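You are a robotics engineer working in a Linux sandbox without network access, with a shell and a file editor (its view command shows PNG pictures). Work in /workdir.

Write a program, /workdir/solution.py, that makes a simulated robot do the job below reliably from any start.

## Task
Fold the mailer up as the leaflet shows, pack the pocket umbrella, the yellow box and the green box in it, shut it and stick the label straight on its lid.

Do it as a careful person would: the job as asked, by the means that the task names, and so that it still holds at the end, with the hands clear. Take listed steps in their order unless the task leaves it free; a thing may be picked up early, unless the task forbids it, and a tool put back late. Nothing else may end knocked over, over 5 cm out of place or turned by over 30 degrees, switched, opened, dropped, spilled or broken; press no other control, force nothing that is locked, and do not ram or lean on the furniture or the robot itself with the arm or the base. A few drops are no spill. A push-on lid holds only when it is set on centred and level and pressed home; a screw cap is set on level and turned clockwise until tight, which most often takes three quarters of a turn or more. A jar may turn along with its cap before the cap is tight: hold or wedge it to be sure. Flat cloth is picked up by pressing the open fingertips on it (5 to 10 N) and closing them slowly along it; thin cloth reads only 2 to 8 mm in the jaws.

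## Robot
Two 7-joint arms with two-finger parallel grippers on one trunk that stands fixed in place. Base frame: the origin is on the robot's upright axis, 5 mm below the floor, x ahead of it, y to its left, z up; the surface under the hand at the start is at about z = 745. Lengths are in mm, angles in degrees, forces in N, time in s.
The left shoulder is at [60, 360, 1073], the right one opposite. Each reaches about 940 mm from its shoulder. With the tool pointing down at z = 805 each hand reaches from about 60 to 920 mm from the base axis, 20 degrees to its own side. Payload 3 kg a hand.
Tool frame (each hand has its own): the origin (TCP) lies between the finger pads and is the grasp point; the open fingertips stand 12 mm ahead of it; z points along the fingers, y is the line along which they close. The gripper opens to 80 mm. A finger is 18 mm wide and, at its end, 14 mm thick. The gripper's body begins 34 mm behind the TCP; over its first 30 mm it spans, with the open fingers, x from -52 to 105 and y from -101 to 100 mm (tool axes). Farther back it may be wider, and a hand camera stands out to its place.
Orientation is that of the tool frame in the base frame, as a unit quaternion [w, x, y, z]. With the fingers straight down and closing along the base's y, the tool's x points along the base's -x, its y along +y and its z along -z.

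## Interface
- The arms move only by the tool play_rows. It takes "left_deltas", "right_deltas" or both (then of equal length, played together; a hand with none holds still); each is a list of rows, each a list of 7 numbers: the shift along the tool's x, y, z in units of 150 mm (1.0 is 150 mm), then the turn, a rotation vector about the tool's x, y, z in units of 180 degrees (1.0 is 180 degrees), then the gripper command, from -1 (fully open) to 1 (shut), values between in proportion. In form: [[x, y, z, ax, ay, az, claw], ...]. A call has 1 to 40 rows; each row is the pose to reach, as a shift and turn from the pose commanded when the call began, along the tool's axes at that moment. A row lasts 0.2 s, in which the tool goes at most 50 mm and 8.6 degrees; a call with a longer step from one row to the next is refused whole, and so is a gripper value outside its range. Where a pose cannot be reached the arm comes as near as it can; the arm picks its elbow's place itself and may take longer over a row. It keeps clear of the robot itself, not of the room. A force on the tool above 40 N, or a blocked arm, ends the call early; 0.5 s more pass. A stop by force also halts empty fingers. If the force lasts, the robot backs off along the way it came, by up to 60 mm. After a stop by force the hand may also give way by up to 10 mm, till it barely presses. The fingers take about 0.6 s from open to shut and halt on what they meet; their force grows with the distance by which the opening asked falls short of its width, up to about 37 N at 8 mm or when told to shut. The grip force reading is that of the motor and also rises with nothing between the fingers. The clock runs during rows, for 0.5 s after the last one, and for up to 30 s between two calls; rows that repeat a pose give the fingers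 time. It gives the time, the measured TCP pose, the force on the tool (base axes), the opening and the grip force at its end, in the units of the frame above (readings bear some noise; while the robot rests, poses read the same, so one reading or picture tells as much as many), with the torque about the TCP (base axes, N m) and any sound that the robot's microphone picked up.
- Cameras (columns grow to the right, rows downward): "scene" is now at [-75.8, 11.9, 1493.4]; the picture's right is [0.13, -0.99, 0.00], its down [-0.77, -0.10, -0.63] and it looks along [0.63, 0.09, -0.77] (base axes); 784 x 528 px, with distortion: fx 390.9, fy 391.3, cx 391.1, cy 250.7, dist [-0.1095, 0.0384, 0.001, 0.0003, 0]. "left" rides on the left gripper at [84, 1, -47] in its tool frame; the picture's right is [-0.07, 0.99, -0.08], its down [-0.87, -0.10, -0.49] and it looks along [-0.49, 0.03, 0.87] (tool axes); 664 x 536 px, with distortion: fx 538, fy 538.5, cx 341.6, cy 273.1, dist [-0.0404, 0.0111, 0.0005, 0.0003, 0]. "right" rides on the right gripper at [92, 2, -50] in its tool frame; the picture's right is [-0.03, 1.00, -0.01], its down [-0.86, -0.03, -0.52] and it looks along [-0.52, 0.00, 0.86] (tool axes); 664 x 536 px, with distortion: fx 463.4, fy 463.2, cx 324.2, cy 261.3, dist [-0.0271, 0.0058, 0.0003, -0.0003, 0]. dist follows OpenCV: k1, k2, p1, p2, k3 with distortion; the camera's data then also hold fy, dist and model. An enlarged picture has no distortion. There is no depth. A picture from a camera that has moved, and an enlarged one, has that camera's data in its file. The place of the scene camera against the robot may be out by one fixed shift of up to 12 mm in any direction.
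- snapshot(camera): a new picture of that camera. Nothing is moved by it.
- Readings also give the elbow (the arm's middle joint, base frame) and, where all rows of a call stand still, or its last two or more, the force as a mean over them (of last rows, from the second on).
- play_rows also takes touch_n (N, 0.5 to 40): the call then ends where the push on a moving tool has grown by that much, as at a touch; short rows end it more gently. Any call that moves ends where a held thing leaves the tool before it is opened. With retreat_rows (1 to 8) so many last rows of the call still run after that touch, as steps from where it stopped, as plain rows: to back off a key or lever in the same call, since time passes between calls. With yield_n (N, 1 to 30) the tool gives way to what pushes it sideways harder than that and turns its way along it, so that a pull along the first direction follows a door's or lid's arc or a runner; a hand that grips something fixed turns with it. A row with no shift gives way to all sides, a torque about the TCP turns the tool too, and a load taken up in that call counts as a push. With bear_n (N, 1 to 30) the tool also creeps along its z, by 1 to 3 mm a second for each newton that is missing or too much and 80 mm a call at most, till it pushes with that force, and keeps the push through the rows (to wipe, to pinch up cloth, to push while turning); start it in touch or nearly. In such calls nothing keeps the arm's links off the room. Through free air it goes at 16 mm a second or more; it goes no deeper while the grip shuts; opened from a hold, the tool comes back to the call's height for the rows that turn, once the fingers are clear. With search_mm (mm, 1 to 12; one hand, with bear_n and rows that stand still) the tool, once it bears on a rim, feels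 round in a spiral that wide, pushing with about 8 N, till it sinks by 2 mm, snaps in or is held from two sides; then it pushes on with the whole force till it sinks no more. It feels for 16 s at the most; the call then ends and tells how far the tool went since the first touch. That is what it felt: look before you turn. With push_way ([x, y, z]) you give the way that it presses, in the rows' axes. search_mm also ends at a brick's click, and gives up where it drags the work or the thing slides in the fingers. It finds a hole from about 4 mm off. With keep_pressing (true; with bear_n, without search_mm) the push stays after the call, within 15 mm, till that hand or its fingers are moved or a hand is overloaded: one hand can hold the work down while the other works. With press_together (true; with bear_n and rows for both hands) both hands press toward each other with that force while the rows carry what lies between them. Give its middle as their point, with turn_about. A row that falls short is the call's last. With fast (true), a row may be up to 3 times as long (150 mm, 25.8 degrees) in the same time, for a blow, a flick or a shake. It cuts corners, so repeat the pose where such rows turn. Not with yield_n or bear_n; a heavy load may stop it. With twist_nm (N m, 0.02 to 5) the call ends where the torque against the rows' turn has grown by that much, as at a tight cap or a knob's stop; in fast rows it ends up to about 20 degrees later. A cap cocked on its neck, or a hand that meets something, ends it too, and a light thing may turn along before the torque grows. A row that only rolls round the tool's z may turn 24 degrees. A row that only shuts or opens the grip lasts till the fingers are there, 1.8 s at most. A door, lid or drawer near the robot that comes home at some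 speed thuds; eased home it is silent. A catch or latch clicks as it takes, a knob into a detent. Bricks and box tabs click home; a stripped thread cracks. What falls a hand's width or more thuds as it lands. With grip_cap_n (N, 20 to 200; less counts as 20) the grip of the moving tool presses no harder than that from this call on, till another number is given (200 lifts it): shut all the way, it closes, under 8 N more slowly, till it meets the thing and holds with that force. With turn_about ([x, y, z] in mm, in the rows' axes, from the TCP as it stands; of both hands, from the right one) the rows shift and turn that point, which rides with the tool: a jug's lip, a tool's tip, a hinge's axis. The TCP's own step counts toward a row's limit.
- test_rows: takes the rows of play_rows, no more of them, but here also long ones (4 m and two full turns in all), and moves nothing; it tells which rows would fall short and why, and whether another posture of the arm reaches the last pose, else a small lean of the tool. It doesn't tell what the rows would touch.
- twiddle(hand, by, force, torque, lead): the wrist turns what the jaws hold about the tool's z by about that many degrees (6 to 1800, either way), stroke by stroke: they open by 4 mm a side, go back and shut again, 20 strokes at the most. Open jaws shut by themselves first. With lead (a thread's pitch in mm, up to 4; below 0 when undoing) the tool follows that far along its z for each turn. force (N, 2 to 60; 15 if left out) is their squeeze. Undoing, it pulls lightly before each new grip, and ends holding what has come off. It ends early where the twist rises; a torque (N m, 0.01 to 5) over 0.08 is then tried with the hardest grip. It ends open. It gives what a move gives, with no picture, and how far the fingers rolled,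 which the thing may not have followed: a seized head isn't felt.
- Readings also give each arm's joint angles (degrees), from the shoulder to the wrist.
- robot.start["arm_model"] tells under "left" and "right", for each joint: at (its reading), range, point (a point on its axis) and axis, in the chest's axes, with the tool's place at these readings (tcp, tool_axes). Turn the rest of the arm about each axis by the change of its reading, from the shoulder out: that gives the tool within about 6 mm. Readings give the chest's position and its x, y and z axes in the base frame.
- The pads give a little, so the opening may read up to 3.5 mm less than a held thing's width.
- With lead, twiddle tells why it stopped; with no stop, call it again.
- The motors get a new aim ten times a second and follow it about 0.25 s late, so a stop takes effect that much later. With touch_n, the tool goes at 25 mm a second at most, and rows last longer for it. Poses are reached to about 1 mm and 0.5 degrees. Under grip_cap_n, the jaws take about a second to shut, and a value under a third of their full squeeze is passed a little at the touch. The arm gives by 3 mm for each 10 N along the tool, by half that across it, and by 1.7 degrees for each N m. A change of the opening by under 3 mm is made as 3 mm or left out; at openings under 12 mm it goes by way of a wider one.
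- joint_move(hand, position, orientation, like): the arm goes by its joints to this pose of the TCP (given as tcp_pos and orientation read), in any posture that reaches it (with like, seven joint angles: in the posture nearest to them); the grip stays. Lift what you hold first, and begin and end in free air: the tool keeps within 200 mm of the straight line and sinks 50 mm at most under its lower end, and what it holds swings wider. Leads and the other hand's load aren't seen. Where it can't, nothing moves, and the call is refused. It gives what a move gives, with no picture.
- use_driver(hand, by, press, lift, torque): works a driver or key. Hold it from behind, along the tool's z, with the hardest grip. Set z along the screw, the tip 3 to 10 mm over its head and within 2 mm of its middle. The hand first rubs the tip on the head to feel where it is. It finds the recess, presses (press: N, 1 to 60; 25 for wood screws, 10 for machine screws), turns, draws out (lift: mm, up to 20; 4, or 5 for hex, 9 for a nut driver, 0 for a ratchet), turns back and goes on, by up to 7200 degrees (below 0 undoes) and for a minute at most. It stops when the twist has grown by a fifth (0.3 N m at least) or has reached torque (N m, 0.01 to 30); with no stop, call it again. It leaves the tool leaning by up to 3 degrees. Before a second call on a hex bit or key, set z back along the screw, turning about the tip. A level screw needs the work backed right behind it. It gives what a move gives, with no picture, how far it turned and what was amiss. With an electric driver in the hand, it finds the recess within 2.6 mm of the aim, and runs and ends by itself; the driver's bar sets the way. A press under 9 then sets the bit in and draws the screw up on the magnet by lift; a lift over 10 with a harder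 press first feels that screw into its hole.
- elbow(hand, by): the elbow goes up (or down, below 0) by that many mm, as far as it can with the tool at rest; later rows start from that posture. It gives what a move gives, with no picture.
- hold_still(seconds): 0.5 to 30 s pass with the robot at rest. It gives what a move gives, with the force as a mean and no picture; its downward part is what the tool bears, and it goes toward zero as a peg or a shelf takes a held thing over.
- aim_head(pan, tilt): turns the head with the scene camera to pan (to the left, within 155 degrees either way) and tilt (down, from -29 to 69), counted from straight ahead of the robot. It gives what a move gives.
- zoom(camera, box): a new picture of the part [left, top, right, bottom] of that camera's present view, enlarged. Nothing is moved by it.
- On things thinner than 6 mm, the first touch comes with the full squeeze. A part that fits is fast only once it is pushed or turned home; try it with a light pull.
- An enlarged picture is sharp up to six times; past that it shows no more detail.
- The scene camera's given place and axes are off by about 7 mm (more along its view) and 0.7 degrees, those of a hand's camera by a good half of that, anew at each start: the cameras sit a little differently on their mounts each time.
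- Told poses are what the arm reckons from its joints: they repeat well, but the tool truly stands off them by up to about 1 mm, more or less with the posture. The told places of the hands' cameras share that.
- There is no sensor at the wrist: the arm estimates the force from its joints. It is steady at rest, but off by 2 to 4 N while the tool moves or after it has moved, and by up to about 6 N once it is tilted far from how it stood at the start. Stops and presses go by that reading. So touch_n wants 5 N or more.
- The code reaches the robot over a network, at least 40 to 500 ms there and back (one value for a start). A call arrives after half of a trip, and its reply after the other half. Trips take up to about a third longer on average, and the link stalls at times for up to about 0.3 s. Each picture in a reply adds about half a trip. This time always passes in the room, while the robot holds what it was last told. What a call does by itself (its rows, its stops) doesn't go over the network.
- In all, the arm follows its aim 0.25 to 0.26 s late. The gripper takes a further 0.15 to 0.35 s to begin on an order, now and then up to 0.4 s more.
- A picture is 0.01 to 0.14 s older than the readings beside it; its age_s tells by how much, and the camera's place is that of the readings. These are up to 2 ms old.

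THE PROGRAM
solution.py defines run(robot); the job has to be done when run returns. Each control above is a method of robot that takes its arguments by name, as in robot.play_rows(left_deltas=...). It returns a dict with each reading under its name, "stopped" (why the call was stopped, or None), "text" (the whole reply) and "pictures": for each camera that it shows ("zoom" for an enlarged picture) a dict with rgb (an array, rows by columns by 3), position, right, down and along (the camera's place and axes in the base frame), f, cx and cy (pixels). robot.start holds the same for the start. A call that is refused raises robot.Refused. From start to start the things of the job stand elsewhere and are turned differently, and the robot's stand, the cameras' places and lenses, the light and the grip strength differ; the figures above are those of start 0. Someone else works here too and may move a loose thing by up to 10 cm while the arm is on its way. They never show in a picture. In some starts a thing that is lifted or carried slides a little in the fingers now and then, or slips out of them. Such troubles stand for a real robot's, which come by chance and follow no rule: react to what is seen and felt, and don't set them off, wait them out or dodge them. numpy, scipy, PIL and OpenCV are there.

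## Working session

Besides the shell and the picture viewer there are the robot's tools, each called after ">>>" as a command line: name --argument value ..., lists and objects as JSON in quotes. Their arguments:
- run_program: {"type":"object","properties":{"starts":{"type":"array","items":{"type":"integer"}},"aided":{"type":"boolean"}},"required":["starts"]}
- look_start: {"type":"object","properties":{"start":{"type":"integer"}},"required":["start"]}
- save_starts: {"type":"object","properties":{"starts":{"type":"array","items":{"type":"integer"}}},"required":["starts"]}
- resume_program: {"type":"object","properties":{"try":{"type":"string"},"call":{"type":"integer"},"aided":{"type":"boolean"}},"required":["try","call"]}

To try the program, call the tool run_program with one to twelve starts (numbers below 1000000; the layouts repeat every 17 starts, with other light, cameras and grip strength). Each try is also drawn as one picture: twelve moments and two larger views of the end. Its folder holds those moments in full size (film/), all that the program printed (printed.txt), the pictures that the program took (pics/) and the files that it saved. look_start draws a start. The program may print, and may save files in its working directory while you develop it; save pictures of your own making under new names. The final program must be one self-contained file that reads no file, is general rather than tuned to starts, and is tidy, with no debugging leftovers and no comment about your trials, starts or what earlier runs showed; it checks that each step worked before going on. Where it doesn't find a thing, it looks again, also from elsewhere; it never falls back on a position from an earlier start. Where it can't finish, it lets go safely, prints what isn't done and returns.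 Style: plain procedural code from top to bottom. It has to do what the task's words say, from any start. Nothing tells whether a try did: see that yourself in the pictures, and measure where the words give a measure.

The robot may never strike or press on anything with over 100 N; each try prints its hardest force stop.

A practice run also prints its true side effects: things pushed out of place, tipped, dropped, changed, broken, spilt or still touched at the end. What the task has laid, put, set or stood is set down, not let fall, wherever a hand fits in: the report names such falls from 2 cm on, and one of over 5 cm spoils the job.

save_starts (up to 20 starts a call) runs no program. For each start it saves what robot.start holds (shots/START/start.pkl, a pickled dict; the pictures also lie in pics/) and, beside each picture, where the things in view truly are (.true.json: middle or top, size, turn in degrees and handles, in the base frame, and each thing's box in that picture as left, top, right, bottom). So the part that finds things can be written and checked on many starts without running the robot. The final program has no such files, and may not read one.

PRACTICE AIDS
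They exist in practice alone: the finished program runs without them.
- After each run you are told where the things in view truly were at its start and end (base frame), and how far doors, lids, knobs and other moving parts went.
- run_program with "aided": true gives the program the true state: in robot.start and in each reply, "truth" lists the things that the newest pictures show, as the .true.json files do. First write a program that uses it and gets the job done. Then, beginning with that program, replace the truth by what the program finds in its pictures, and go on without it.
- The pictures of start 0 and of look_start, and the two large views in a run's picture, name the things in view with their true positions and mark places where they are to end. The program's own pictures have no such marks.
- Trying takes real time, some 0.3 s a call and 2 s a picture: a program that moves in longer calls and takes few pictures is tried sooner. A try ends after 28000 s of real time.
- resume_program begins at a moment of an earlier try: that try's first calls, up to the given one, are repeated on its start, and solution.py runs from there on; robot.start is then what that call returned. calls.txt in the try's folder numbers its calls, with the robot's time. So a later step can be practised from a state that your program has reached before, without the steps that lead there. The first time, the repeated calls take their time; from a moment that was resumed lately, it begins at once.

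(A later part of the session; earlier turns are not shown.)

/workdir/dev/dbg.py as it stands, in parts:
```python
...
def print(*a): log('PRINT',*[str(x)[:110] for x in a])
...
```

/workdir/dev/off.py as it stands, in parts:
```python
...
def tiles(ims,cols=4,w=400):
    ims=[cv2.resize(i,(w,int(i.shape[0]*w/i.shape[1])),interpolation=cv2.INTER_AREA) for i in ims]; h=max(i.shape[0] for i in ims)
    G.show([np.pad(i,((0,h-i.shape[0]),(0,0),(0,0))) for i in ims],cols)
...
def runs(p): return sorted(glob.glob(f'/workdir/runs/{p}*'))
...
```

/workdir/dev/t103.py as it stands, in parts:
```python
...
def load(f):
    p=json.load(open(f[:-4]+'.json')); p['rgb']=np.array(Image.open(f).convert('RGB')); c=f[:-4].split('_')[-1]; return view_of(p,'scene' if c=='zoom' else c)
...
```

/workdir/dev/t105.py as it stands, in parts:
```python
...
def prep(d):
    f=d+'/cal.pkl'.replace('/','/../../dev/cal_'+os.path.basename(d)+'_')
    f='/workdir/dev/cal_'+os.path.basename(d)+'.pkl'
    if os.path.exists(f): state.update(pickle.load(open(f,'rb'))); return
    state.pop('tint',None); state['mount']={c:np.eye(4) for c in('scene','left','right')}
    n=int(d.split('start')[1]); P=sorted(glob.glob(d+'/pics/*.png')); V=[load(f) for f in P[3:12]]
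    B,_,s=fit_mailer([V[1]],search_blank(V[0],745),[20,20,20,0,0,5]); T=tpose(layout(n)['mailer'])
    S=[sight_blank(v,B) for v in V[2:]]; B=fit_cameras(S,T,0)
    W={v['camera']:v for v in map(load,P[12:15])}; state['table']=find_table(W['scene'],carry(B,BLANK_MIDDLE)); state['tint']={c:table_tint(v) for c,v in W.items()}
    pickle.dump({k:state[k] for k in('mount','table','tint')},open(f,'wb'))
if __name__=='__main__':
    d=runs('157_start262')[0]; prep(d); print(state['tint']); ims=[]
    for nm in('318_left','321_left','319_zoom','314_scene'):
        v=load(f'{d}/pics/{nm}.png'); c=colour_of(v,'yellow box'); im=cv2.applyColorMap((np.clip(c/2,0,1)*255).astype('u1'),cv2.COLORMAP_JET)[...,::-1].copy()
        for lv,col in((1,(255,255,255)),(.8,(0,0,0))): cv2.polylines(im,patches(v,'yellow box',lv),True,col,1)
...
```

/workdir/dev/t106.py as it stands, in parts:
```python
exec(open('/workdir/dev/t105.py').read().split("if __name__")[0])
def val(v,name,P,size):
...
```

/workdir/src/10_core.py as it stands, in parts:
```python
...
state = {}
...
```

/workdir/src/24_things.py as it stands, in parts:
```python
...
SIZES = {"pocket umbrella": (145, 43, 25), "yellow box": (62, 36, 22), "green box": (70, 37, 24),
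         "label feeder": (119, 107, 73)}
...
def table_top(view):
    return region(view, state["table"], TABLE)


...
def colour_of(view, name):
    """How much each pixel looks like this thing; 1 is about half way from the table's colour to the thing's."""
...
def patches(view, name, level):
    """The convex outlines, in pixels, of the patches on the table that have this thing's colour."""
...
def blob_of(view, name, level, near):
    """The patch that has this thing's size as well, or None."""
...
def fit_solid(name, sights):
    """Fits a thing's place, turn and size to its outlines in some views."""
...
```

```bash
cd /workdir && cat src/22_mailer.py src/30_survey.py src/35_room.py
```

```text
# ---------------------------------------------------------------- seeing the mailer
# The mailer's frame: u to the right, v toward the lid, w up, from the table under the bottom panel's middle.

CARD, HALF_DEPTH, HALF_WIDTH, WALL, LID, WING_HINGE = 3.0, 61.6, 103.3, 58.0, 119.4, 91.7
BLANK_MIDDLE = np.array([0, 45, 0])


def rectangle(left, right, near, far):
    return np.array([(left, near), (right, near), (right, far), (left, far)], float)


def list_panels():
    """Each panel's parent, a point and the axis of its crease, and its outline in the flat blank."""
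    flap = [(87.5, 239), (87.5, 269.5), (84.5, 280.5), (76.5, 288), (66, 291)]
    ear = [(100, 65), (157.7, 65), (157.7, 101.5), (133, 115.5), (100, 117.5)]
    wing = [(92, 123), (100, 123), (111, 128.5), (119, 136), (126.5, 146), (134.5, 159), (141, 172), (141, 215), (92, 233)]
    panels = {"bottom": ("table", (0, 0), X, rectangle(-HALF_WIDTH, HALF_WIDTH, -HALF_DEPTH, HALF_DEPTH)),
              "front wall": ("bottom", (0, -HALF_DEPTH), -X, rectangle(-100, 100, -119.8, -HALF_DEPTH)),
              "back wall": ("bottom", (0, HALF_DEPTH), X, rectangle(-100, 100, HALF_DEPTH, 119.6)),
              "lid": ("back wall", (0, 119.6), X, rectangle(-93, 93, 119.6, 239)),
              "flap": ("lid", (0, 239), X, np.array(flap + [(-u, v) for u, v in flap[::-1]]))}
    for hand, side in SIDE.items():
        for name, parent, crease, outline in (
                ("front ear", "front wall", 100, [(u, -v) for u, v in ear[::-1]]), ("back ear", "back wall", 100, ear),
                ("wing", "lid", WING_HINGE, wing),
                ("outer wall", "bottom", HALF_WIDTH, rectangle(HALF_WIDTH, 161.5, -63.3, 63.3)),
                ("wall top", hand + " outer wall", 161.3, rectangle(161.3, 168, -59.5, 59.5)),
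                ("inner wall", hand + " wall top", 168, [(168, -59.5), (224.5, -56.3), (224.5, 56.3), (168, 59.5)])):
            panels[f"{hand} {name}"] = parent, (side * crease, 0), -side * Y, (np.array(outline) * [side, 1])[::side]
    return panels


PANELS = list_panels()
WALLS_UP = {"front wall": 87, "back wall": 48}
EARS_IN = {**WALLS_UP, **{name: 81 for name in PANELS if "ear" in name}}
TRAY = {name: 90 if name.startswith(HANDS) else 88 for name in PANELS if "wall" in name or "ear" in name}
RIGHT_SIDE_UP = {**EARS_IN, **{name: angle for name, angle in TRAY.items() if "left" not in name}}
SHUT = {**TRAY, "lid": 92, "flap": 90, "left wing": 90, "right wing": 90}
RIMS = {name: along_outline(panel[3], 5, 1.5) for name, panel in PANELS.items()}


def panel_frames(frame, folds):
    """The frames of the panels' middle planes."""
    frames = {"table": frame @ pose(CARD / 2 * Z)}
    for name, (parent, crease, axis, _) in PANELS.items():
        frames[name] = frames[parent] @ about([*crease, 0], axis, folds[name]) if name in folds else frames[parent]
    return frames


def rims(view, frames):
    """Points on all panels' edges, and the directions in which the camera sees past them."""
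    points = np.vstack([carry(frames[name], rim[0]) for name, rim in RIMS.items()])
    normals = np.vstack([rim[1] @ frames[name][:3, :3].T for name, rim in RIMS.items()])
    faces = np.vstack([np.tile(frames[name][:3, 2], (len(rim[0]), 1)) for name, rim in RIMS.items()])
    outward = np.cross(np.cross(faces, normals), points - view["pose"][:3, 3])
    outward *= (np.copysign(1, np.sum(outward * normals, 1)) / norm(outward, axis=1))[:, None]
    return points + faces * np.copysign(CARD / 2, np.sum(outward * faces, 1))[:, None], outward


def on_silhouette(view, frames):
    covered = np.zeros(view["tone"].shape[:2], np.uint8)
    for name, (*_, outline) in PANELS.items():
        corners = project(view, carry(frames[name], np.c_[outline, np.zeros(len(outline))]))
        cv2.fillPoly(covered, [np.round(corners).astype(np.int32)], 1)
    points, outward = rims(view, frames)
    hidden, seen = sample(view, covered, points + outward * [[[4]], [[7]]])
    return seen.all(0) & ~hidden.any(0)


def mailer_edges(view, frames, reach):
    """Which rim points show against the background, at which pixels, and how many should."""
    expected = np.flatnonzero(on_silhouette(view, frames))
    if len(expected) < 10:
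        raise Trouble("the mailer is out of view")
    points, outward = rims(view, frames)
    pixels, falls = find_edges(view, warmth(view), points[expected], outward[expected], reach)
    return expected[falls > 0.04], pixels[falls > 0.04], len(expected)


def rim_misfit(view, frames, edges):
    points, outward = rims(view, frames)
    return misfit(view, points[edges[0]], outward[edges[0]], edges[1])


def fit_mailer(views, frame, freedom, folds={}, loose=(), reaches=(14, 8, 4, 3)):
    """Fits the mailer's pose, within a freedom in mm and degrees, and its loose folds.

    Also gives the share of the silhouette that then fits."""
    def unpack(numbers):
        return frame @ nudge(numbers[:6] * freedom), {**folds, **{name: folds.get(name, 0) + 20 * change
                                                                  for name, change in zip(loose, numbers[6:])}}

    def errors(numbers):
        frames = panel_frames(*unpack(numbers))
        return np.concatenate([rim_misfit(view, frames, found) for view, found in zip(views, edges)])

    numbers = np.zeros(6 + len(loose))
    for reach in reaches:
        edges = [mailer_edges(view, panel_frames(*unpack(numbers)), reach) for view in views]
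        numbers = least_squares(lambda trial: np.r_[errors(trial), trial], numbers, loss="cauchy", f_scale=reach / 4,
                                max_nfev=15).x
    return *unpack(numbers), np.sum(abs(errors(numbers)) < 1.5) / sum(found[2] for found in edges)


def from_above(view, image, frame, xs, ys):
    return sample(view, image, carry(frame, np.stack(np.broadcast_arrays(xs[:, None], ys, 0), -1)))


def search_blank(view, height):
    """The flat blank's rough pose: where its outline agrees best with the picture's edges."""
    xs, ys = np.arange(100, 1100, 4.0), np.arange(-700, 700, 4.0)
    image, seen = from_above(view, warmth(view), pose(height * Z), xs, ys)
    slope = np.stack(np.gradient(blurred(image, 1.2)), -1) * seen[..., None]
    slope /= np.hypot(norm(slope, axis=2), 0.02)[..., None]
    found = []
    for turn in range(0, 360, 4):
        shape = np.zeros((135, 135), np.float32)
        for *_, outline in PANELS.values():
            cells = (outline - BLANK_MIDDLE[:2]) @ rot(Z, turn)[:2, :2].T / 4 + 67
            cv2.fillPoly(shape, [np.round(cells[:, ::-1]).astype(np.int32)], 1)
        _, score, _, (column, row) = cv2.minMaxLoc(cv2.matchTemplate(slope, np.stack(np.gradient(shape), -1), cv2.TM_CCORR))
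        found.append((score, xs[row + 67], ys[column + 67], height, turn))
    return flat_pose(*max(found)[1:]) @ pose(-BLANK_MIDDLE)


def sight_blank(view, frame):
    """The view with the flat blank's edges in it, or None. An uncalibrated camera shows them somewhere round a pose."""
    best, share = None, 0.5
    for x, y in product((0, -25, 25), repeat=2):
        with suppress(Trouble):
            fit = fit_mailer([view], pose([x, y, 0]) @ frame, [15, 15, 15, 1, 1, 3], reaches=(25, 14, 8, 4))
            if fit[2] > share:
                best, share = (view, mailer_edges(view, panel_frames(fit[0], {}), 3)), fit[2]
        if share > 0.8:
            break
    return best


def fit_cameras(sights, frame, height_doubt):
    """Fits the cameras' mounts and the flat blank's pose to its edges in several views."""
    doubt = {"scene": [10, 10, 14, 0.7, 0.7, 0.7], "left": [4, 4, 4, 0.4, 0.4, 0.4], "right": [4, 4, 4, 0.4, 0.4, 0.4]}

    def unpack(numbers):
        mounts = {camera: nudge(part * doubt[camera]) for camera, part in zip(doubt, numbers[4:].reshape(3, 6))}
        return frame @ flat_pose(*numbers[:4] * [30, 30, height_doubt, 3]), mounts

    def errors(numbers):
        blank, mounts = unpack(numbers)
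        frames = panel_frames(blank, {})
        return np.concatenate([rim_misfit(dict(view, pose=view["told"] @ mounts[view["camera"]]), frames, edges)
                               for view, edges in filter(None, sights)] + [numbers / 4] * 64)

    frame, state["mount"] = unpack(least_squares(errors, np.zeros(22), loss="soft_l1", max_nfev=30).x)
    return frame


# ---------------------------------------------------------------- looking round

def withdraw(*hands):
    """Takes hands up and out of the scene camera's view, into an easy posture."""
    for hand in hands:
        rise = state["table"][2, 3] + 200 - aim(hand)[2, 3]
        if rise > 0:
            outward, lack = crowding(hand, aim(hand))
            go({hand: pose(rise * Z + min(lack, rise) * outward) @ aim(hand)}, 40)
    for hand in hands:
        rest = pose([390, -440 * SIDE[hand], 1090], leaning(180 + 90 * SIDE[hand]))
        if any(gap(aim(hand), rest) > 5):
            swing(hand, rest)


def let_go():
    """Sets down what the hands carry, opens them and takes them clear."""
    for hand in HANDS:
        width = reading(hand, "grip_width")
        settle(hand)
        if state["opening"][hand] == 0 and width > 20:
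            go({hand: up(aim(hand), state["table"][2, 3] + 16 - aim(hand)[2, 3])}, 4, touch_n=8)
        jaws(hand, min(width + 15, 80))
        go({hand: back(aim(hand), 70)}, 15)
    withdraw(*HANDS)


def feel(hand, goal, force=6):
    """Goes down slowly till the fingers touch, and tells how far above the goal that was."""
    if not go({hand: up(goal, -25)}, 2, touch_n=force):
        raise Trouble(f"the {hand} hand felt nothing under it")
    return measured(hand)[2, 3] - goal[2, 3]


def find_blank():
    """Finds the flat blank anywhere on the table."""
    state["scene"] = look("scene")
    rough = search_blank(state["scene"], state["table"][2, 3])
    height_doubt = 0 if "tint" in state else 20
    return fit_mailer([look_at(carry(rough, BLANK_MIDDLE), 270)], rough, [20, 20, height_doubt, 0, 0, 5])[::2]


def calibrate():
    """Finds the blank and the table, and calibrates the cameras on the blank from several sides."""
    for head in (None, (0, 55), (20, 45), (-20, 45)):
        if head:
            state["robot"].aim_head(pan=head[0], tilt=head[1])
        blank, share = find_blank()
        if share > 0.45:
            break
    else:
        raise Trouble("the flat mailer was not found")
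    middle = carry(blank, BLANK_MIDDLE)
    sights, heights = [sight_blank(look_at(middle, 270), blank)], []
    for hand, side in SIDE.items():
        for camera in 180 + side * np.array([120, 30, -60]):
            glide(hand, (pose(middle + [100 * cos(camera) - 40, 100 * sin(camera) - 60 * side, 280], leaning(camera)), 80))
            sights.append(sight_blank(look(hand), blank))
        if not any(sights[-3:]):
            raise Trouble(f"the {hand} hand's camera does not show the flat mailer")
        blank = fit_cameras(sights, blank, 15)
        spot = tip(leaning(180 + 45 * side), carry(blank, BLANK_MIDDLE) + [40, -40 * side, CARD])
        glide(hand, (up(spot, 28), 0))
        heights.append(blank[2, 3] + feel(hand, spot))
        withdraw(hand)
    blank[2, 3] = np.mean(heights)
    state["box"] = fit_cameras(sights, blank, 0)
    views = {camera: look(camera) for camera in state["mount"]}
    state["table"] = find_table(views["scene"], carry(state["box"], BLANK_MIDDLE))
    state["tint"] = {camera: table_tint(view) for camera, view in views.items()}


def nearest_hand(place):
    return "left" if place[1, 3] > state["box"][1, 3] else "right"


def find(name, hands=HANDS):
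    """Finds a thing on the table with the scene camera or, failing that, with the hands' cameras."""
    found = fit_thing([look("scene")], name)
    if found:
        found = fit_thing([look_at(found[0][:3, 3] + 15 * Z, 130)], name, found[0][:3, 3])
    for aside in (None, 400, 200):
        for hand in hands:
            if not found:
                withdraw(hand)
                if aside:
                    glide(hand, state["table"] @ pose([300, -aside * SIDE[hand], 340], leaning(0)))
                found = fit_thing([look(hand)], name) or fit_thing([look("scene")], name)
                withdraw(hand)
    if not found:
        raise Trouble(f"the {name} was not found")
    state["things"][name] = found
    return found


def inspect(folds, loose, slip=10):
    """Measures loose folds while a hand holds the front wall, and how far the mailer has slipped along that wall."""
    view = look_at(carry(state["box"], [0, 30, 80]), 260)
    frame, folds, share = fit_mailer([view], state["box"], np.array([1, 1, 0, 0, 0, 0.3]) * slip, folds, loose)
    keep('inspect', [view]); log('insp', round(share, 2), flat_numbers(inv(state["box"]) @ frame)[[0, 1, 3]], flat_numbers(inv(true_box()) @ frame)[[0, 1, 3]] if TRUTH else '', [round(folds[name]) for name in loose])
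    if share > 0.35:
        state["box"] = state["box"] @ pose((inv(state["box"]) @ frame)[0, 3] * X)
    return folds


def locate_mailer(folds, loose=()):
    """Measures where the folded mailer stands. Gives the angles of its folds and the items that show in it."""
    view = look_at(carry(state["box"], [0, 30, 80]), 210)
    frame, folds, share = fit_mailer([view], state["box"], [15, 15, 0, 0, 0, 5], folds, loose, (25, 14, 8, 4, 3))
    keep('locate', [view])
    if share < 0.3:
        raise Trouble("the mailer does not look as it should")
    state["box"] = frame
    check_box("locate", share, {name: folds[name] for name in loose})
    return folds, contents(view)


# ---------------------------------------------------------------- room to work in
# Zones are rectangles (left, right, near, far) of the mailer's frame that the card or the hands sweep low down.

BLANK_ZONE = [(-229, 229, -62, 62), (-205, 205, -120, 120), (-142, 142, 120, 235), (-89, 89, 235, 292)]
CAGE_ZONE = BLANK_ZONE + [(-275, 275, -92, 92), (-193, 193, -180, 180)]
FOLD_ZONE = [(-274, 274, -180, 170), (-298, 298, -122, 40), (-395, 395, -45, 15)]
LID_ZONE = [(-255, 255, -80, 120), (-170, 170, -165, 240)]
TRAY_ZONE = [(-105, 105, -64, 64), (-142, 142, 55, 100)]
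LOW_ZONE = [(-240, 240, -165, 200), (-370, 370, -38, 8)]

HAND_POINTS = np.array(
    [(x, y, z) for x in (-22, 22) for y in range(-101, 102, 20) for z in (-36, -70)]
    + [(x, y, z) for x, z in ((-52, -42), (-52, -80), (75, -34), (105, -34), (105, -64)) for y in (-20, 20)]
    + [(x, side * y, z) for x in (-10, 10) for side in (-1, 1) for y, z in ((20, 12), (53, 12), (70, -25))])


def clearance(frames, zone, points):
    """How far the points stay outside a zone, for each of the zone's frames."""
    frames = np.reshape(frames, (-1, 4, 4))
    local = (points - frames[:, None, :3, 3]) @ frames[:, :3, :3]
    u, v = local[..., :1], local[..., 1:2]
    left, right, near, far = np.transpose(zone)
    return np.max([left - u, u - right, near - v, v - far], 0).min((1, 2))


def footprint(name):
    """A thing's frame and its zone in it."""
    place, size = state["things"][name]
    if name == "label feeder":
        return state["label"], [(-61, 61, -22, 98), (-31, 31, -46, 0)]
    return place, [(-size[0] / 2 - 2, size[0] / 2 + 2, -size[1] / 2 - 3, size[1] / 2 + 3)]


def rim_of(name):
    frame, zone = footprint(name)
    return carry(frame, np.vstack([np.r_[along_outline(rectangle(*part), 15)[0], np.c_[rectangle(*part), np.zeros(4)]]
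                                   for part in zone]))


def hand_clearance(poses, names):
    """How far a hand at these poses stays from these things, and from the tray once that is folded."""
    points = np.vstack([carry(tool, HAND_POINTS) for tool in poses])
    obstacles = [(*footprint(name), SIZES[name][2]) for name in names]
    if state["folded"]:
        obstacles.append((state["box"], TRAY_ZONE, WALL + LID))
    gaps = [50]
    for frame, zone, height in obstacles:
        low = points[points[:, 2] < state["table"][2, 3] + height + 8]
        if len(low):
            gaps.append(clearance(frame, zone, low)[0])
    return min(gaps)


def strain(hand, wrists):
    """How far wrist positions lie outside the range in which the arm works well."""
    distance = norm(wrists - SHOULDER[hand], axis=-1)
    return np.maximum(400 - distance, 0) + 3 * np.maximum(distance - 750, 0)


def work_place(zone, turns, wrists):
    """The mailer's pose that keeps a zone off the feeder and suits both arms best."""
    table = state["table"]
    frames = np.array([flat_pose(*carry(table, [depth, aside, 0]), turn) for depth in range(90, 271, 10)
                       for aside in range(-200, 301, 10) for turn in turns])
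    cost = (0.3 * abs(frames[:, 0, 3] - 520) + (frames[:, 1, 3] / 16) ** 2 + 100 * abs(frames[:, 0, 0])
            + 20 * np.maximum(10 - clearance(frames, zone, rim_of("label feeder")), 0))
    for hand in HANDS:
        points = (np.array(wrists) * [SIDE[hand], 1, 1]) @ frames[:, :3, :3].transpose(0, 2, 1) + frames[:, None, :3, 3]
        cost += strain(hand, points).max(1)
    return frames[cost.argmin()]


def blank_route():
    """Poses that turn the blank's lid away from the robot and leave its front edge just over the table's."""
    table, start = state["table"], inv(state["table"]) @ state["box"]
    corners = np.vstack([panel[3] for panel in PANELS.values()])
    first, turn = heading(start[:3, 0]), wrap(-90 - heading(start[:3, 0]))
    asides = carry(start, BLANK_MIDDLE)[1], carry(inv(table), [table[0, 3] + 100, 70, 0])[1]
    deepest = [(corners @ start[0, :2]).max() + start[0, 3], *[np.clip(745 - table[0, 3], 320, 440)] * 2, 390]
    route = [state["box"]]
    for part in np.linspace(0, 1, int(abs(turn) / 5) + 4):
        turned = rot(Z, first + part * turn)
        depth = np.interp(part, [0, 0.2, 0.8, 1], deepest) if abs(turn) > 40 else np.interp(part, [0, 1], deepest[::3])
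        place = [depth - (corners @ turned[0, :2]).max(), np.interp(part, [0, 1], asides) - turned[1] @ BLANK_MIDDLE, 0]
        frames = np.array([table @ pose(place + shift * Y, turned) for shift in range(0, 400, 3)])
        route.append(frames[np.argmax(clearance(frames, CAGE_ZONE, rim_of("label feeder")) > 15)])
    return [between(route[0], route[1], part) for part in (0, 0.25, 0.5, 0.75)] + route[1:]


def plan_work():
    state["route"] = blank_route()
    state["places"] = {
        "folding": work_place(FOLD_ZONE, (-100, -95, -90, -85), [(75, -62, 250), (390, -15, 200), (140, -100, 250)]),
        "packing": work_place(LID_ZONE, (-90, -85), [(250, -50, 270), (300, 150, 230), (270, 210, 180), (0, -100, 270)])}


def room_for(name, place, turning):
    """How clear an item at this place is of the work, and how much room it leaves the hand that takes it."""
    rim = carry(place @ inv(state["things"][name][0]), rim_of(name))
    gaps = [clearance(list(state["places"].values()), LOW_ZONE, rim).min(),
            clearance(*footprint("label feeder"), place[None, :3, 3])[0] - 115]
    if turning:
        gaps.append(clearance(state["route"], BLANK_ZONE, rim).min())
    return min(gaps + [clearance(*footprint(other), rim)[0] - 20 for other in state["things"] if other != name])


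def parking_place(hand, name, turning):
    """The nearest place where the item is out of the way, and easy to take later."""
    place, size = state["things"][name]
    border = int(size[0] / 2) + 30
    spots = [carry(state["table"], [depth, side * aside, 0]) for side in (-1, 1) for aside in range(600 - border, 100, -20)
             for depth in range(border, (560 if aside > 330 + border else 440) - border, 20)]
    return min((pose(spot, place[:3, :3]) for spot in spots),
               key=lambda spot: 0.2 * gap(spot, place)[0] + 10 * max(25 - room_for(name, spot, turning), 0)
               + max(strain(taker, spot[:3, 3] + 230 * Z) for taker in (hand, nearest_hand(spot))))
```

```bash
cd /workdir && cat src/40_start.py src/60_pack.py src/90_job.py; cat dev/off.py
```

```text
# ---------------------------------------------------------------- taking things up

def grasps(name, packing):
    """The ways to take an item, as (effort, opening, waypoints): along or across it, upright or leaning."""
    place, size = state["things"][name]
    is_box = name != "pocket umbrella"
    for quarter, lean in product(range(4), [0] if packing else [0, 20, 35, 47, -15]):
        camera = heading(place[:3, 0]) + 90 * quarter
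        upright, leant = leaning(camera), leaning(camera) @ rot(Y, lean)
        middle = place[:3, 3] + max(8 * is_box, 4 + 7 * abs(sin(lean))) * Z
        if quarter % 2 and is_box:
            # One finger first slides the box a little, so that the other is sure to pass its far end.
            for finger in (-40, 40):
                tilted, along = rot(upright[:, 0], np.copysign(17, finger)) @ leant, upright[:, 1] * np.sign(finger)
                end = middle + along * size[0] / 2
                yield 30 + abs(lean), 80, [tip(tilted, end + 8 * along, finger), tip(tilted, end - 3 * along, finger),
                                           tip(leant, end - 3 * along, finger), tip(leant, middle - 3 * along)]
        elif quarter % 2 == 0 and not (is_box and packing):
            for shift, turn in [(10, 0)] if packing else product((0, -15, 15) + (-50, 50) * (not is_box), (0, -20, 20)):
                yield (abs(lean) + abs(shift) + 2 * abs(turn), min(size[1] + 34 + abs(turn), 80),
                       [tip(rot(Z, turn) @ leant, middle + shift * upright[:, 0])])


def grasp_room(name, way):
    return hand_clearance(way, [other for other in state["things"] if other != name])


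def best_grasp(hand, name, packing):
    def cost(effort, way):
        turned, strained = abs(twist(hand, way[0])), strain(hand, wrist(way[0]))
        return (effort + 0.1 * turned + 10 * max(turned - 130, 0) + 0.1 * strained + 2 * max(strained - 70, 0)
                + 25 * max(9 - grasp_room(name, way), 0))

    return min(((cost(effort, way), opening, way) for effort, opening, way in grasps(name, packing)),
               key=lambda grasp: grasp[0])


def take(hand, name, packing):
    """Looks at an item from close by, grips it, and tells how wide the grip is."""
    for attempt in range(4):
        expected = state["things"][name][0][:3, 3]
        _, opening, way = best_grasp(hand, name, packing)
        swing(hand, above(hand, pose(expected, leaning(heading(way[-1][:3, 0]))) @ pose(35 * X), 165))
        jaws(hand, 80)
        views = [look(hand), look_at(expected, 130)]
        found = fit_thing(views, name, expected) or fit_thing(views[:1], name, expected) or find(name, [hand])
        place, size = state["things"][name] = found
        moved = norm(place[:3, 3] - expected)
        if moved > 25:
            continue
        check_item(name, views)
        _, opening, way = best_grasp(hand, name, packing)
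        if grasp_room(name, way) < 3:
            raise Trouble(f"the hand has no room at the {name}")
        glide(hand, turn_to(hand, above(hand, way[0], 100)) + [(above(hand, way[0], 55), opening)])
        view = look(hand)
        if lies_there(view, name) or (attempt > 1 and moved < 3):
            if not (go({hand: [up(way[0], 25), way[0]]}, 6, touch_n=12) or go({hand: way}, 6, 3)):
                width = jaws(hand, 0, grip_cap_n=20)
                if abs(width - size[0 if len(way) > 1 else 1]) < 10:
                    return width
                jaws(hand, opening)
        else:
            keep('moved', [view])
        log('again', name)
        glide(hand, [up(aim(hand), 30), above(hand, way[0], 150)])
    raise Trouble(f"the {name} could not be taken up")


def lift_over(hand, name, goal):
    """Waypoints that carry an item to above a pose, as low as the feeder allows."""
    line = np.linspace(aim(hand)[:3, 3], goal[:3, 3], 20)
    height = 42 if clearance(*footprint("label feeder"), line)[0] > state["things"][name][1][0] / 2 + 30 else 95
    return [above(hand, tool, height) for tool in [aim(hand)] + turn_to(hand, goal)]


def park(name, turning):
    hand = nearest_hand(state["things"][name][0])
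    if turning and best_grasp(hand, name, False)[0] > best_grasp(OTHER[hand], name, False)[0] + 45:
        hand = OTHER[hand]
    withdraw(OTHER[hand])
    width = take(hand, name, False)
    place, size = state["things"][name]
    spot = parking_place(hand, name, turning)
    goal = spot @ inv(place) @ aim(hand)
    move(hand, lift_over(hand, name, goal) + [up(goal, 12)], 25)
    go({hand: up(goal, 0.5)}, 4, touch_n=8)
    jaws(hand, min(width + 20, 80))
    glide(hand, [up(aim(hand), 30), above(hand, aim(hand), 130)])
    state["things"][name] = spot, size


def clear_room():
    queue = list(ITEMS[::-1])
    for attempt in range(9):
        blocking = [name for name in queue if room_for(name, state["things"][name][0], True) < 5]
        if not blocking:
            return
        try:
            park(blocking[0], True)
        except Trouble as trouble:
            print(f"Trying again: {trouble}.")
            let_go()
            # What has slipped may lie on its neighbours and goes first; what could not be taken waits for them.
            queue.sort(key=lambda name: (name == blocking[0]) != (SLIPPED in str(trouble)))
            with suppress(Trouble):
                find(blocking[0])
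    raise Trouble(f"the {blocking[0]} could not be moved out of the way")


# ---------------------------------------------------------------- turning the blank

def in_corner(corner, quarter, clear=0):
    """The shut fingers standing in the corner between an ear and a side wall, in the mailer's frame."""
    half = np.array([9, 13.8] if quarter % 2 == 0 else [13.8, 9])
    return tip(leaning(90 * quarter), np.r_[corner * ([160.5, 64.5] + half + clear), 1.3])


def best_stand(hand, corner, route):
    """For how many poses of a route the hand can stand in a corner, with what margin, and turned by how many quarters."""
    stands = []
    for quarter in range(4):
        pairs = [[frame @ in_corner(corner, quarter, clear) for clear in (0, 7)] for frame in route]
        turned, strained, room = np.transpose([(abs(twist(hand, pair[0])), strain(hand, wrist(pair[0])),
                                                hand_clearance(pair, ["label feeder"])) for pair in pairs])
        margins = np.minimum(np.minimum(155 - turned, 30) - strained / 5, room - 5)
        count = np.argmax(np.r_[margins < 0, True])
        stands.append((count, margins[:count].min(initial=30) - turned[:count].max(initial=0) / 20, quarter))
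    return max(stands)


def plan_stroke(route):
    """The longest first part of a route that two fingers can follow, and each hand's corner and turn."""
    strokes = []
    for corner in np.array([(1, 1), (1, -1), (-1, 1), (-1, -1)]):
        slants = np.array([abs(wrap(heading(frame[:2, :2] @ (corner * [170, 75])) + 90)) for frame in route])
        for limit, worth in ((72, 1), (95, 0.2)):
            if slants[0] <= limit:
                part = route[:np.argmax(np.r_[slants > limit, True])]
                counts, margins, quarters = zip(*[best_stand(hand, corner * SIDE[hand], part) for hand in HANDS])
                strokes.append((worth * min(counts) + sum(margins) / 100, route[:min(counts)],
                                {hand: (corner * SIDE[hand], quarter) for hand, quarter in zip(HANDS, quarters)}))
    _, part, stands = max(strokes, key=lambda stroke: stroke[0])
    if not part:
        raise Trouble("the hands have no room at the blank")
    return part, stands


def push_blank(route):
    """Slides the blank between two fingers in opposite corners."""
    def stand(hand, frame, clear=0, height=0):
        return up(frame @ in_corner(*stands[hand], clear), height)

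    route, stands = plan_stroke(route)
    for hand in HANDS:
        swing(hand, above(hand, stand(hand, route[0], 7), 130))
    both({hand: (above(hand, stand(hand, route[0], 7), 30), 0) for hand in HANDS})
    if not (go({hand: [stand(hand, route[0], 7, 8), stand(hand, route[0], 6), stand(hand, route[0])] for hand in HANDS}, 4)
            or go({hand: [stand(hand, frame) for frame in route] for hand in HANDS}, 5, 2)):
        go({hand: [stand(hand, route[-1], 2), stand(hand, route[-1], 3, 8)] for hand in HANDS})
    go({hand: above(hand, aim(hand), 20) for hand in HANDS}, 7)


def turn_blank():
    for attempt in range(7):
        withdraw(*HANDS)
        state["box"], share = find_blank()
        check_box("blank", share)
        if share < 0.45:
            raise Trouble("the flat mailer was lost from sight")
        route = blank_route()
        aside, _, _, turn = flat_numbers(inv(route[-1]) @ state["box"])
        overhang = -carry(inv(state["table"]) @ state["box"], [75, -120, 0])[0]
        if 12 < overhang < 32 and abs(aside) < 25 and abs(turn) < 5:
            return
        slack = np.array([2, 7, 0, 1])
        lag = np.clip(flat_numbers(inv(route[-4]) @ route[-1]), -slack, slack)
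        push_blank(route + [route[-1] @ flat_pose(*lag)])
    raise Trouble("the blank could not be turned")


# ---------------------------------------------------------------- packing

def in_tray(hand, v, w, lean):
    """The fingertips on the mailer's middle line, closing along it, the wrist leant to the front."""
    return state["box"] @ tip(leaning(270 + 90 * SIDE[hand], 0, -lean), np.array([10 * SIDE[hand], v, w]))


def bring(hand, name, camera):
    """Carries the held item to the tray's front corner, clear of the lid."""
    v, w = (inv(state["box"]) @ aim(hand))[1:3, 3]
    beside = at(hand, 270, min(v, 0), w, camera)
    move(hand, lift_over(hand, name, beside) + [at(hand, 220, -55, 100, camera)], 25)


def pack_umbrella(hand):
    """Lays the umbrella in the tray, which bends the lid back, and pushes it to the back wall."""
    take_front_wall(OTHER[hand], 40)
    width = take(hand, "pocket umbrella", True)
    bring(hand, "pocket umbrella", 360)
    move(hand, in_tray(hand, -50, 85, 8))
    move(hand, [in_tray(hand, 10, 76, 8), in_tray(hand, 10, 22, 5)], 10)
    see("umb")
    jaws(hand, width + 7)
    move(hand, [in_tray(hand, 10, 50, 8), (in_tray(hand, -10, 70, 8), 40)], 10)
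    jaws(hand, 0)
    move(hand, [in_tray(hand, *key) for key in ((-29, 45, 0), (-29, 25, 0), (-23, 21, 0), (44 - width, 21, 4))], 4)
    glide(hand, [in_tray(hand, -25, 50, 8), in_tray(hand, -50, 100, 8), at(hand, 230, -60, 115, 360)], 20)
    leave_front_wall(OTHER[hand])
    see("umb")


def pack_box(hand, name, side):
    """Lays a small box in a front corner of the tray."""
    length = take(hand, name, True)
    slant = leaning(270, -15 * side)
    over = [state["box"] @ tip(slant, np.array([side * u, -28, w]), side * length / 2) for u, w in
            ((68 - length, 85), (76 - length, 40), (78 - length, 15))]
    bring(hand, name, 300)
    move(hand, over[0])
    go({hand: over[1:]}, 5, touch_n=15)
    jaws(hand, length + 6)
    glide(hand, over[1::-1] + [at(hand, 230, -60, 115, 300)], 20)
    see("box")


def left_behind(name):
    """Whether an item still shows on the table near its last place."""
    found = fit_thing([look("scene")], name, state["things"][name][0][:3, 3])
    return found and clearance(state["box"], TRAY_ZONE, found[0][None, :3, 3])[0] > 10


def pack():
    for attempt in range(10):
        withdraw(*HANDS)
        inside = locate_mailer({**TRAY, "lid": -15}, ["lid"])[1]
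        for name in inside:
            if name in state["things"] and not left_behind(name):
                del state["things"][name]
        missing = [name for name in ITEMS if name in state["things"]]
        if not missing:
            items()
            return
        name = missing[0]
        hand = nearest_hand(find(name)[0])
        taken = [np.sign(inside[other]) for other in ITEMS[1:] if other in inside and other not in missing]
        try:
            cost, _, way = best_grasp(hand, name, True)
            if grasp_room(name, way) < 6 or cost > 150 and room_for(name, state["things"][name][0], False) < -10:
                park(name, False)
            elif name == "pocket umbrella":
                pack_umbrella(hand)
            else:
                pack_box(hand, name, -(taken + [SIDE[hand]])[0])
        except Trouble as trouble:
            print(f"Trying again: {trouble}.")
            let_go()
    raise Trouble(f"the {name} could not be packed")


# ---------------------------------------------------------------- the job

def survey():
    withdraw(*HANDS)
    calibrate()
    check_box("cal")
    for name in SIZES:
        find(name)
    feeder = state["things"]["label feeder"]
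    state["label"] = label_on_feeder([look_at(feeder[0][:3, 3] + 60 * Z, 130)], feeder)[0]
    plan_work()


def run(robot):
    steps = [(survey, "find the things"), (clear_room, "make room"), (turn_blank, "turn the blank"),
             (raise_walls, "raise the front and back walls"), (fold_all_ears, "fold the ears in"),
             (fold_right_side, "fold the right side"), (fold_left_side, "fold the left side"),
             (pack, "pack the items"), (shut, "shut the lid"),
             (lay_label, "lay the label on the lid"), (press_label, "press the label on")]
    begin(robot)
    for index, (step, _) in enumerate(steps):
        try:
            step()
        except (Trouble, robot.Refused) as trouble:
            print(f"Stopped: {trouble}. Not done: {', '.join(name for _, name in steps[index:])}.")
            with suppress(Trouble):
                let_go()
            return
    print("The mailer is folded, packed, shut and labelled.")
# load src for offline use, with geo as G
import sys,glob; sys.path.insert(0,'/workdir/dev')
import geo as G
for f in sorted(glob.glob('/workdir/src/*.py')): exec(open(f).read())
def check(hand,path,q=None):
    out=G.follow(hand,[p[0] if isinstance(p,tuple) else p for p in path],q); sh=np.array([60,-360*SIDE[hand],1073])
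    d=[norm(G.fk(hand,q)[1][4]-sh) for q,e in out]
    return f"err {max(e for q,e in out):.0f} margin {min(G.margin(hand,q) for q,e in out):.0f} wrist {min(d):.0f}-{max(d):.0f} q0 {out[0][0]} q1 {out[-1][0]}"
import pickle,time,os
from tr import truth
from PIL import Image
state['mount']={c:np.eye(4) for c in('scene','left','right')}
NS=sorted(int(d) for d in os.listdir('/workdir/shots'))
def shot(n): s=pickle.load(open(f'/workdir/shots/{n}/start.pkl','rb')); return {c:view_of(p,c) for c,p in s['pictures'].items()}
_T={}
def layout(n):
    if n%17 not in _T:
        _T[n%17]={}
        for m in NS:
            if m%17==n%17: _T[n%17].update(truth(m))
    return _T[n%17]
def tpose(t): return flat_pose(*t['centre'][:2],t['foot_top_z'][0],t['yaw'])
def rgb(view):
    x=np.exp(view['tone'])-6; return np.ascontiguousarray((255*np.clip(x/np.percentile(x,99),0,1)**.8).astype('u1'))
def tiles(ims,cols=4,w=400):
    ims=[cv2.resize(i,(w,int(i.shape[0]*w/i.shape[1])),interpolation=cv2.INTER_AREA) for i in ims]; h=max(i.shape[0] for i in ims)
    G.show([np.pad(i,((0,h-i.shape[0]),(0,0),(0,0))) for i in ims],cols)
np.set_printoptions(precision=1,suppress=True,linewidth=200)
def runs(p): return sorted(glob.glob(f'/workdir/runs/{p}*'))
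def kept(d,name):
    v,r,T=pickle.load(open(f'{d}/{name}.view','rb')); v['tone']=np.log(v['tone'].astype('f4')+6); v['T']=T; v['r']=r; return v
```

```bash
cd /workdir && cat > dev/t107.py <<'E'
exec(open('/workdir/dev/t105.py').read().split("if __name__")[0])
ims=[]
for n in (262,257):
    d=runs(f'157_start{n}')[0]; prep(d); print(n,state['tint'])
    for f in sorted(glob.glob(d+'/pics/*.png'))[15:-3]:
        v=load(f)
        if not table_top(v).any(): continue
        o=[]
        for lv in (1.25,1,.8,.6,.45):
            h=blob_of(v,'yellow box',lv,None)
            if h is None: o.append(None); continue
            fit=fit_solid('yellow box',[(v,h)]); o.append(np.r_[max(np.std(fit.fun)/3.5,*abs(fit.x[3:]/SIZES['yellow box']-1)/[.25,.35,.45]),fit.x])
        if any(x is not None for x in o) and v['camera']!='scene':
            print(os.path.basename(f),*[('-' if x is None else f'{x[0]:.2f}:{x[1]:.0f},{x[2]:.0f} {x[4]:.0f}x{x[5]:.0f}') for x in o],sep=' | ')
            if len(ims)<8:
                c=colour_of(v,'yellow box'); im=cv2.applyColorMap((np.clip(c/2,0,1)*255).astype('u1'),cv2.COLORMAP_JET)[...,::-1].copy()
                for lv,col in((.6,(255,255,255)),(.45,(0,0,0))): cv2.polylines(im,patches(v,'yellow box',lv),True,col,1)
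                ims.append(im)
tiles(ims,4,330)
E
python3 dev/t107.py
```

```text
262 {'scene': array([ 0.1 ,  0.08, -0.19], dtype=float32), 'left': array([ 0.15,  0.07, -0.22], dtype=float32), 'right': array([ 0.13,  0.09, -0.22], dtype=float32)}
071_left.png | - | - | 0.29:638,286 58x36 | 0.13:635,286 64x37 | 0.20:635,286 65x38
074_left.png | - | - | 0.18:638,286 59x37 | 0.14:635,286 64x38 | 0.16:635,287 65x38
277_left.png | - | - | 0.97:744,440 58x36 | 0.23:728,445 62x36 | 0.25:728,445 63x37
284_left.png | - | - | 0.80:738,442 57x34 | 0.19:727,445 62x37 | 0.19:727,445 63x38
288_left.png | - | - | 0.30:730,444 62x35 | 0.09:729,444 63x37 | 0.16:729,444 64x37
318_left.png | - | - | 0.35:729,443 63x32 | 0.22:728,444 65x36 | 0.27:728,445 66x36
321_left.png | - | - | 1.16:739,438 44x25 | 0.22:729,445 65x36 | 0.24:729,445 66x37
325_left.png | - | - | 0.49:729,442 63x30 | 0.22:729,444 65x36 | 0.26:729,444 66x37
328_left.png | - | - | 1.44:741,438 40x25 | 0.21:729,445 65x36 | 0.24:729,445 66x37
332_left.png | - | - | 0.71:734,441 53x27 | 0.22:729,444 65x36 | 0.26:729,445 66x36
335_left.png | - | - | 0.60:729,438 68x31 | 0.22:729,445 65x36 | 0.25:729,445 66x37
340_left.png | - | - | 0.71:729,442 63x27 | 0.20:728,444 65x36 | 0.27:728,444 66x36
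344_left.png | - | - | 0.99:737,439 47x26 | 0.23:729,444 66x36 | 0.26:729,444 66x36
357_left.png | - | - | 0.89:733,439 58x26 | 0.22:729,444 65x36 | 0.27:729,444 66x37
360_left.png | - | - | 0.96:737,437 49x24 | 0.23:728,444 66x36 | 0.25:728,444 66x37
257 {'scene': array([ 0.07,  0.02, -0.09], dtype=float32), 'left': array([ 0.05,  0.03, -0.08], dtype=float32), 'right': array([ 0.11,  0.  , -0.11], dtype=float32)}
069_left.png | 0.88:545,292 48x35 | 0.24:542,294 58x34 | 0.21:542,295 59x35 | 0.18:542,295 59x35 | 0.16:542,295 60x35
072_left.png | 0.78:546,292 50x36 | 0.18:542,294 59x34 | 0.17:542,295 59x35 | 0.14:542,294 60x35 | 0.12:542,294 60x35
289_left.png | - | - | 1.25:560,74 69x35 | - | -
319_left.png | - | 0.23:474,442 59x33 | 0.18:474,442 60x34 | 0.14:474,442 60x34 | 0.12:474,441 60x34
322_left.png | - | 0.17:474,441 60x34 | 0.14:474,441 60x34 | 0.13:474,441 60x35 | 0.11:474,441 60x35
```

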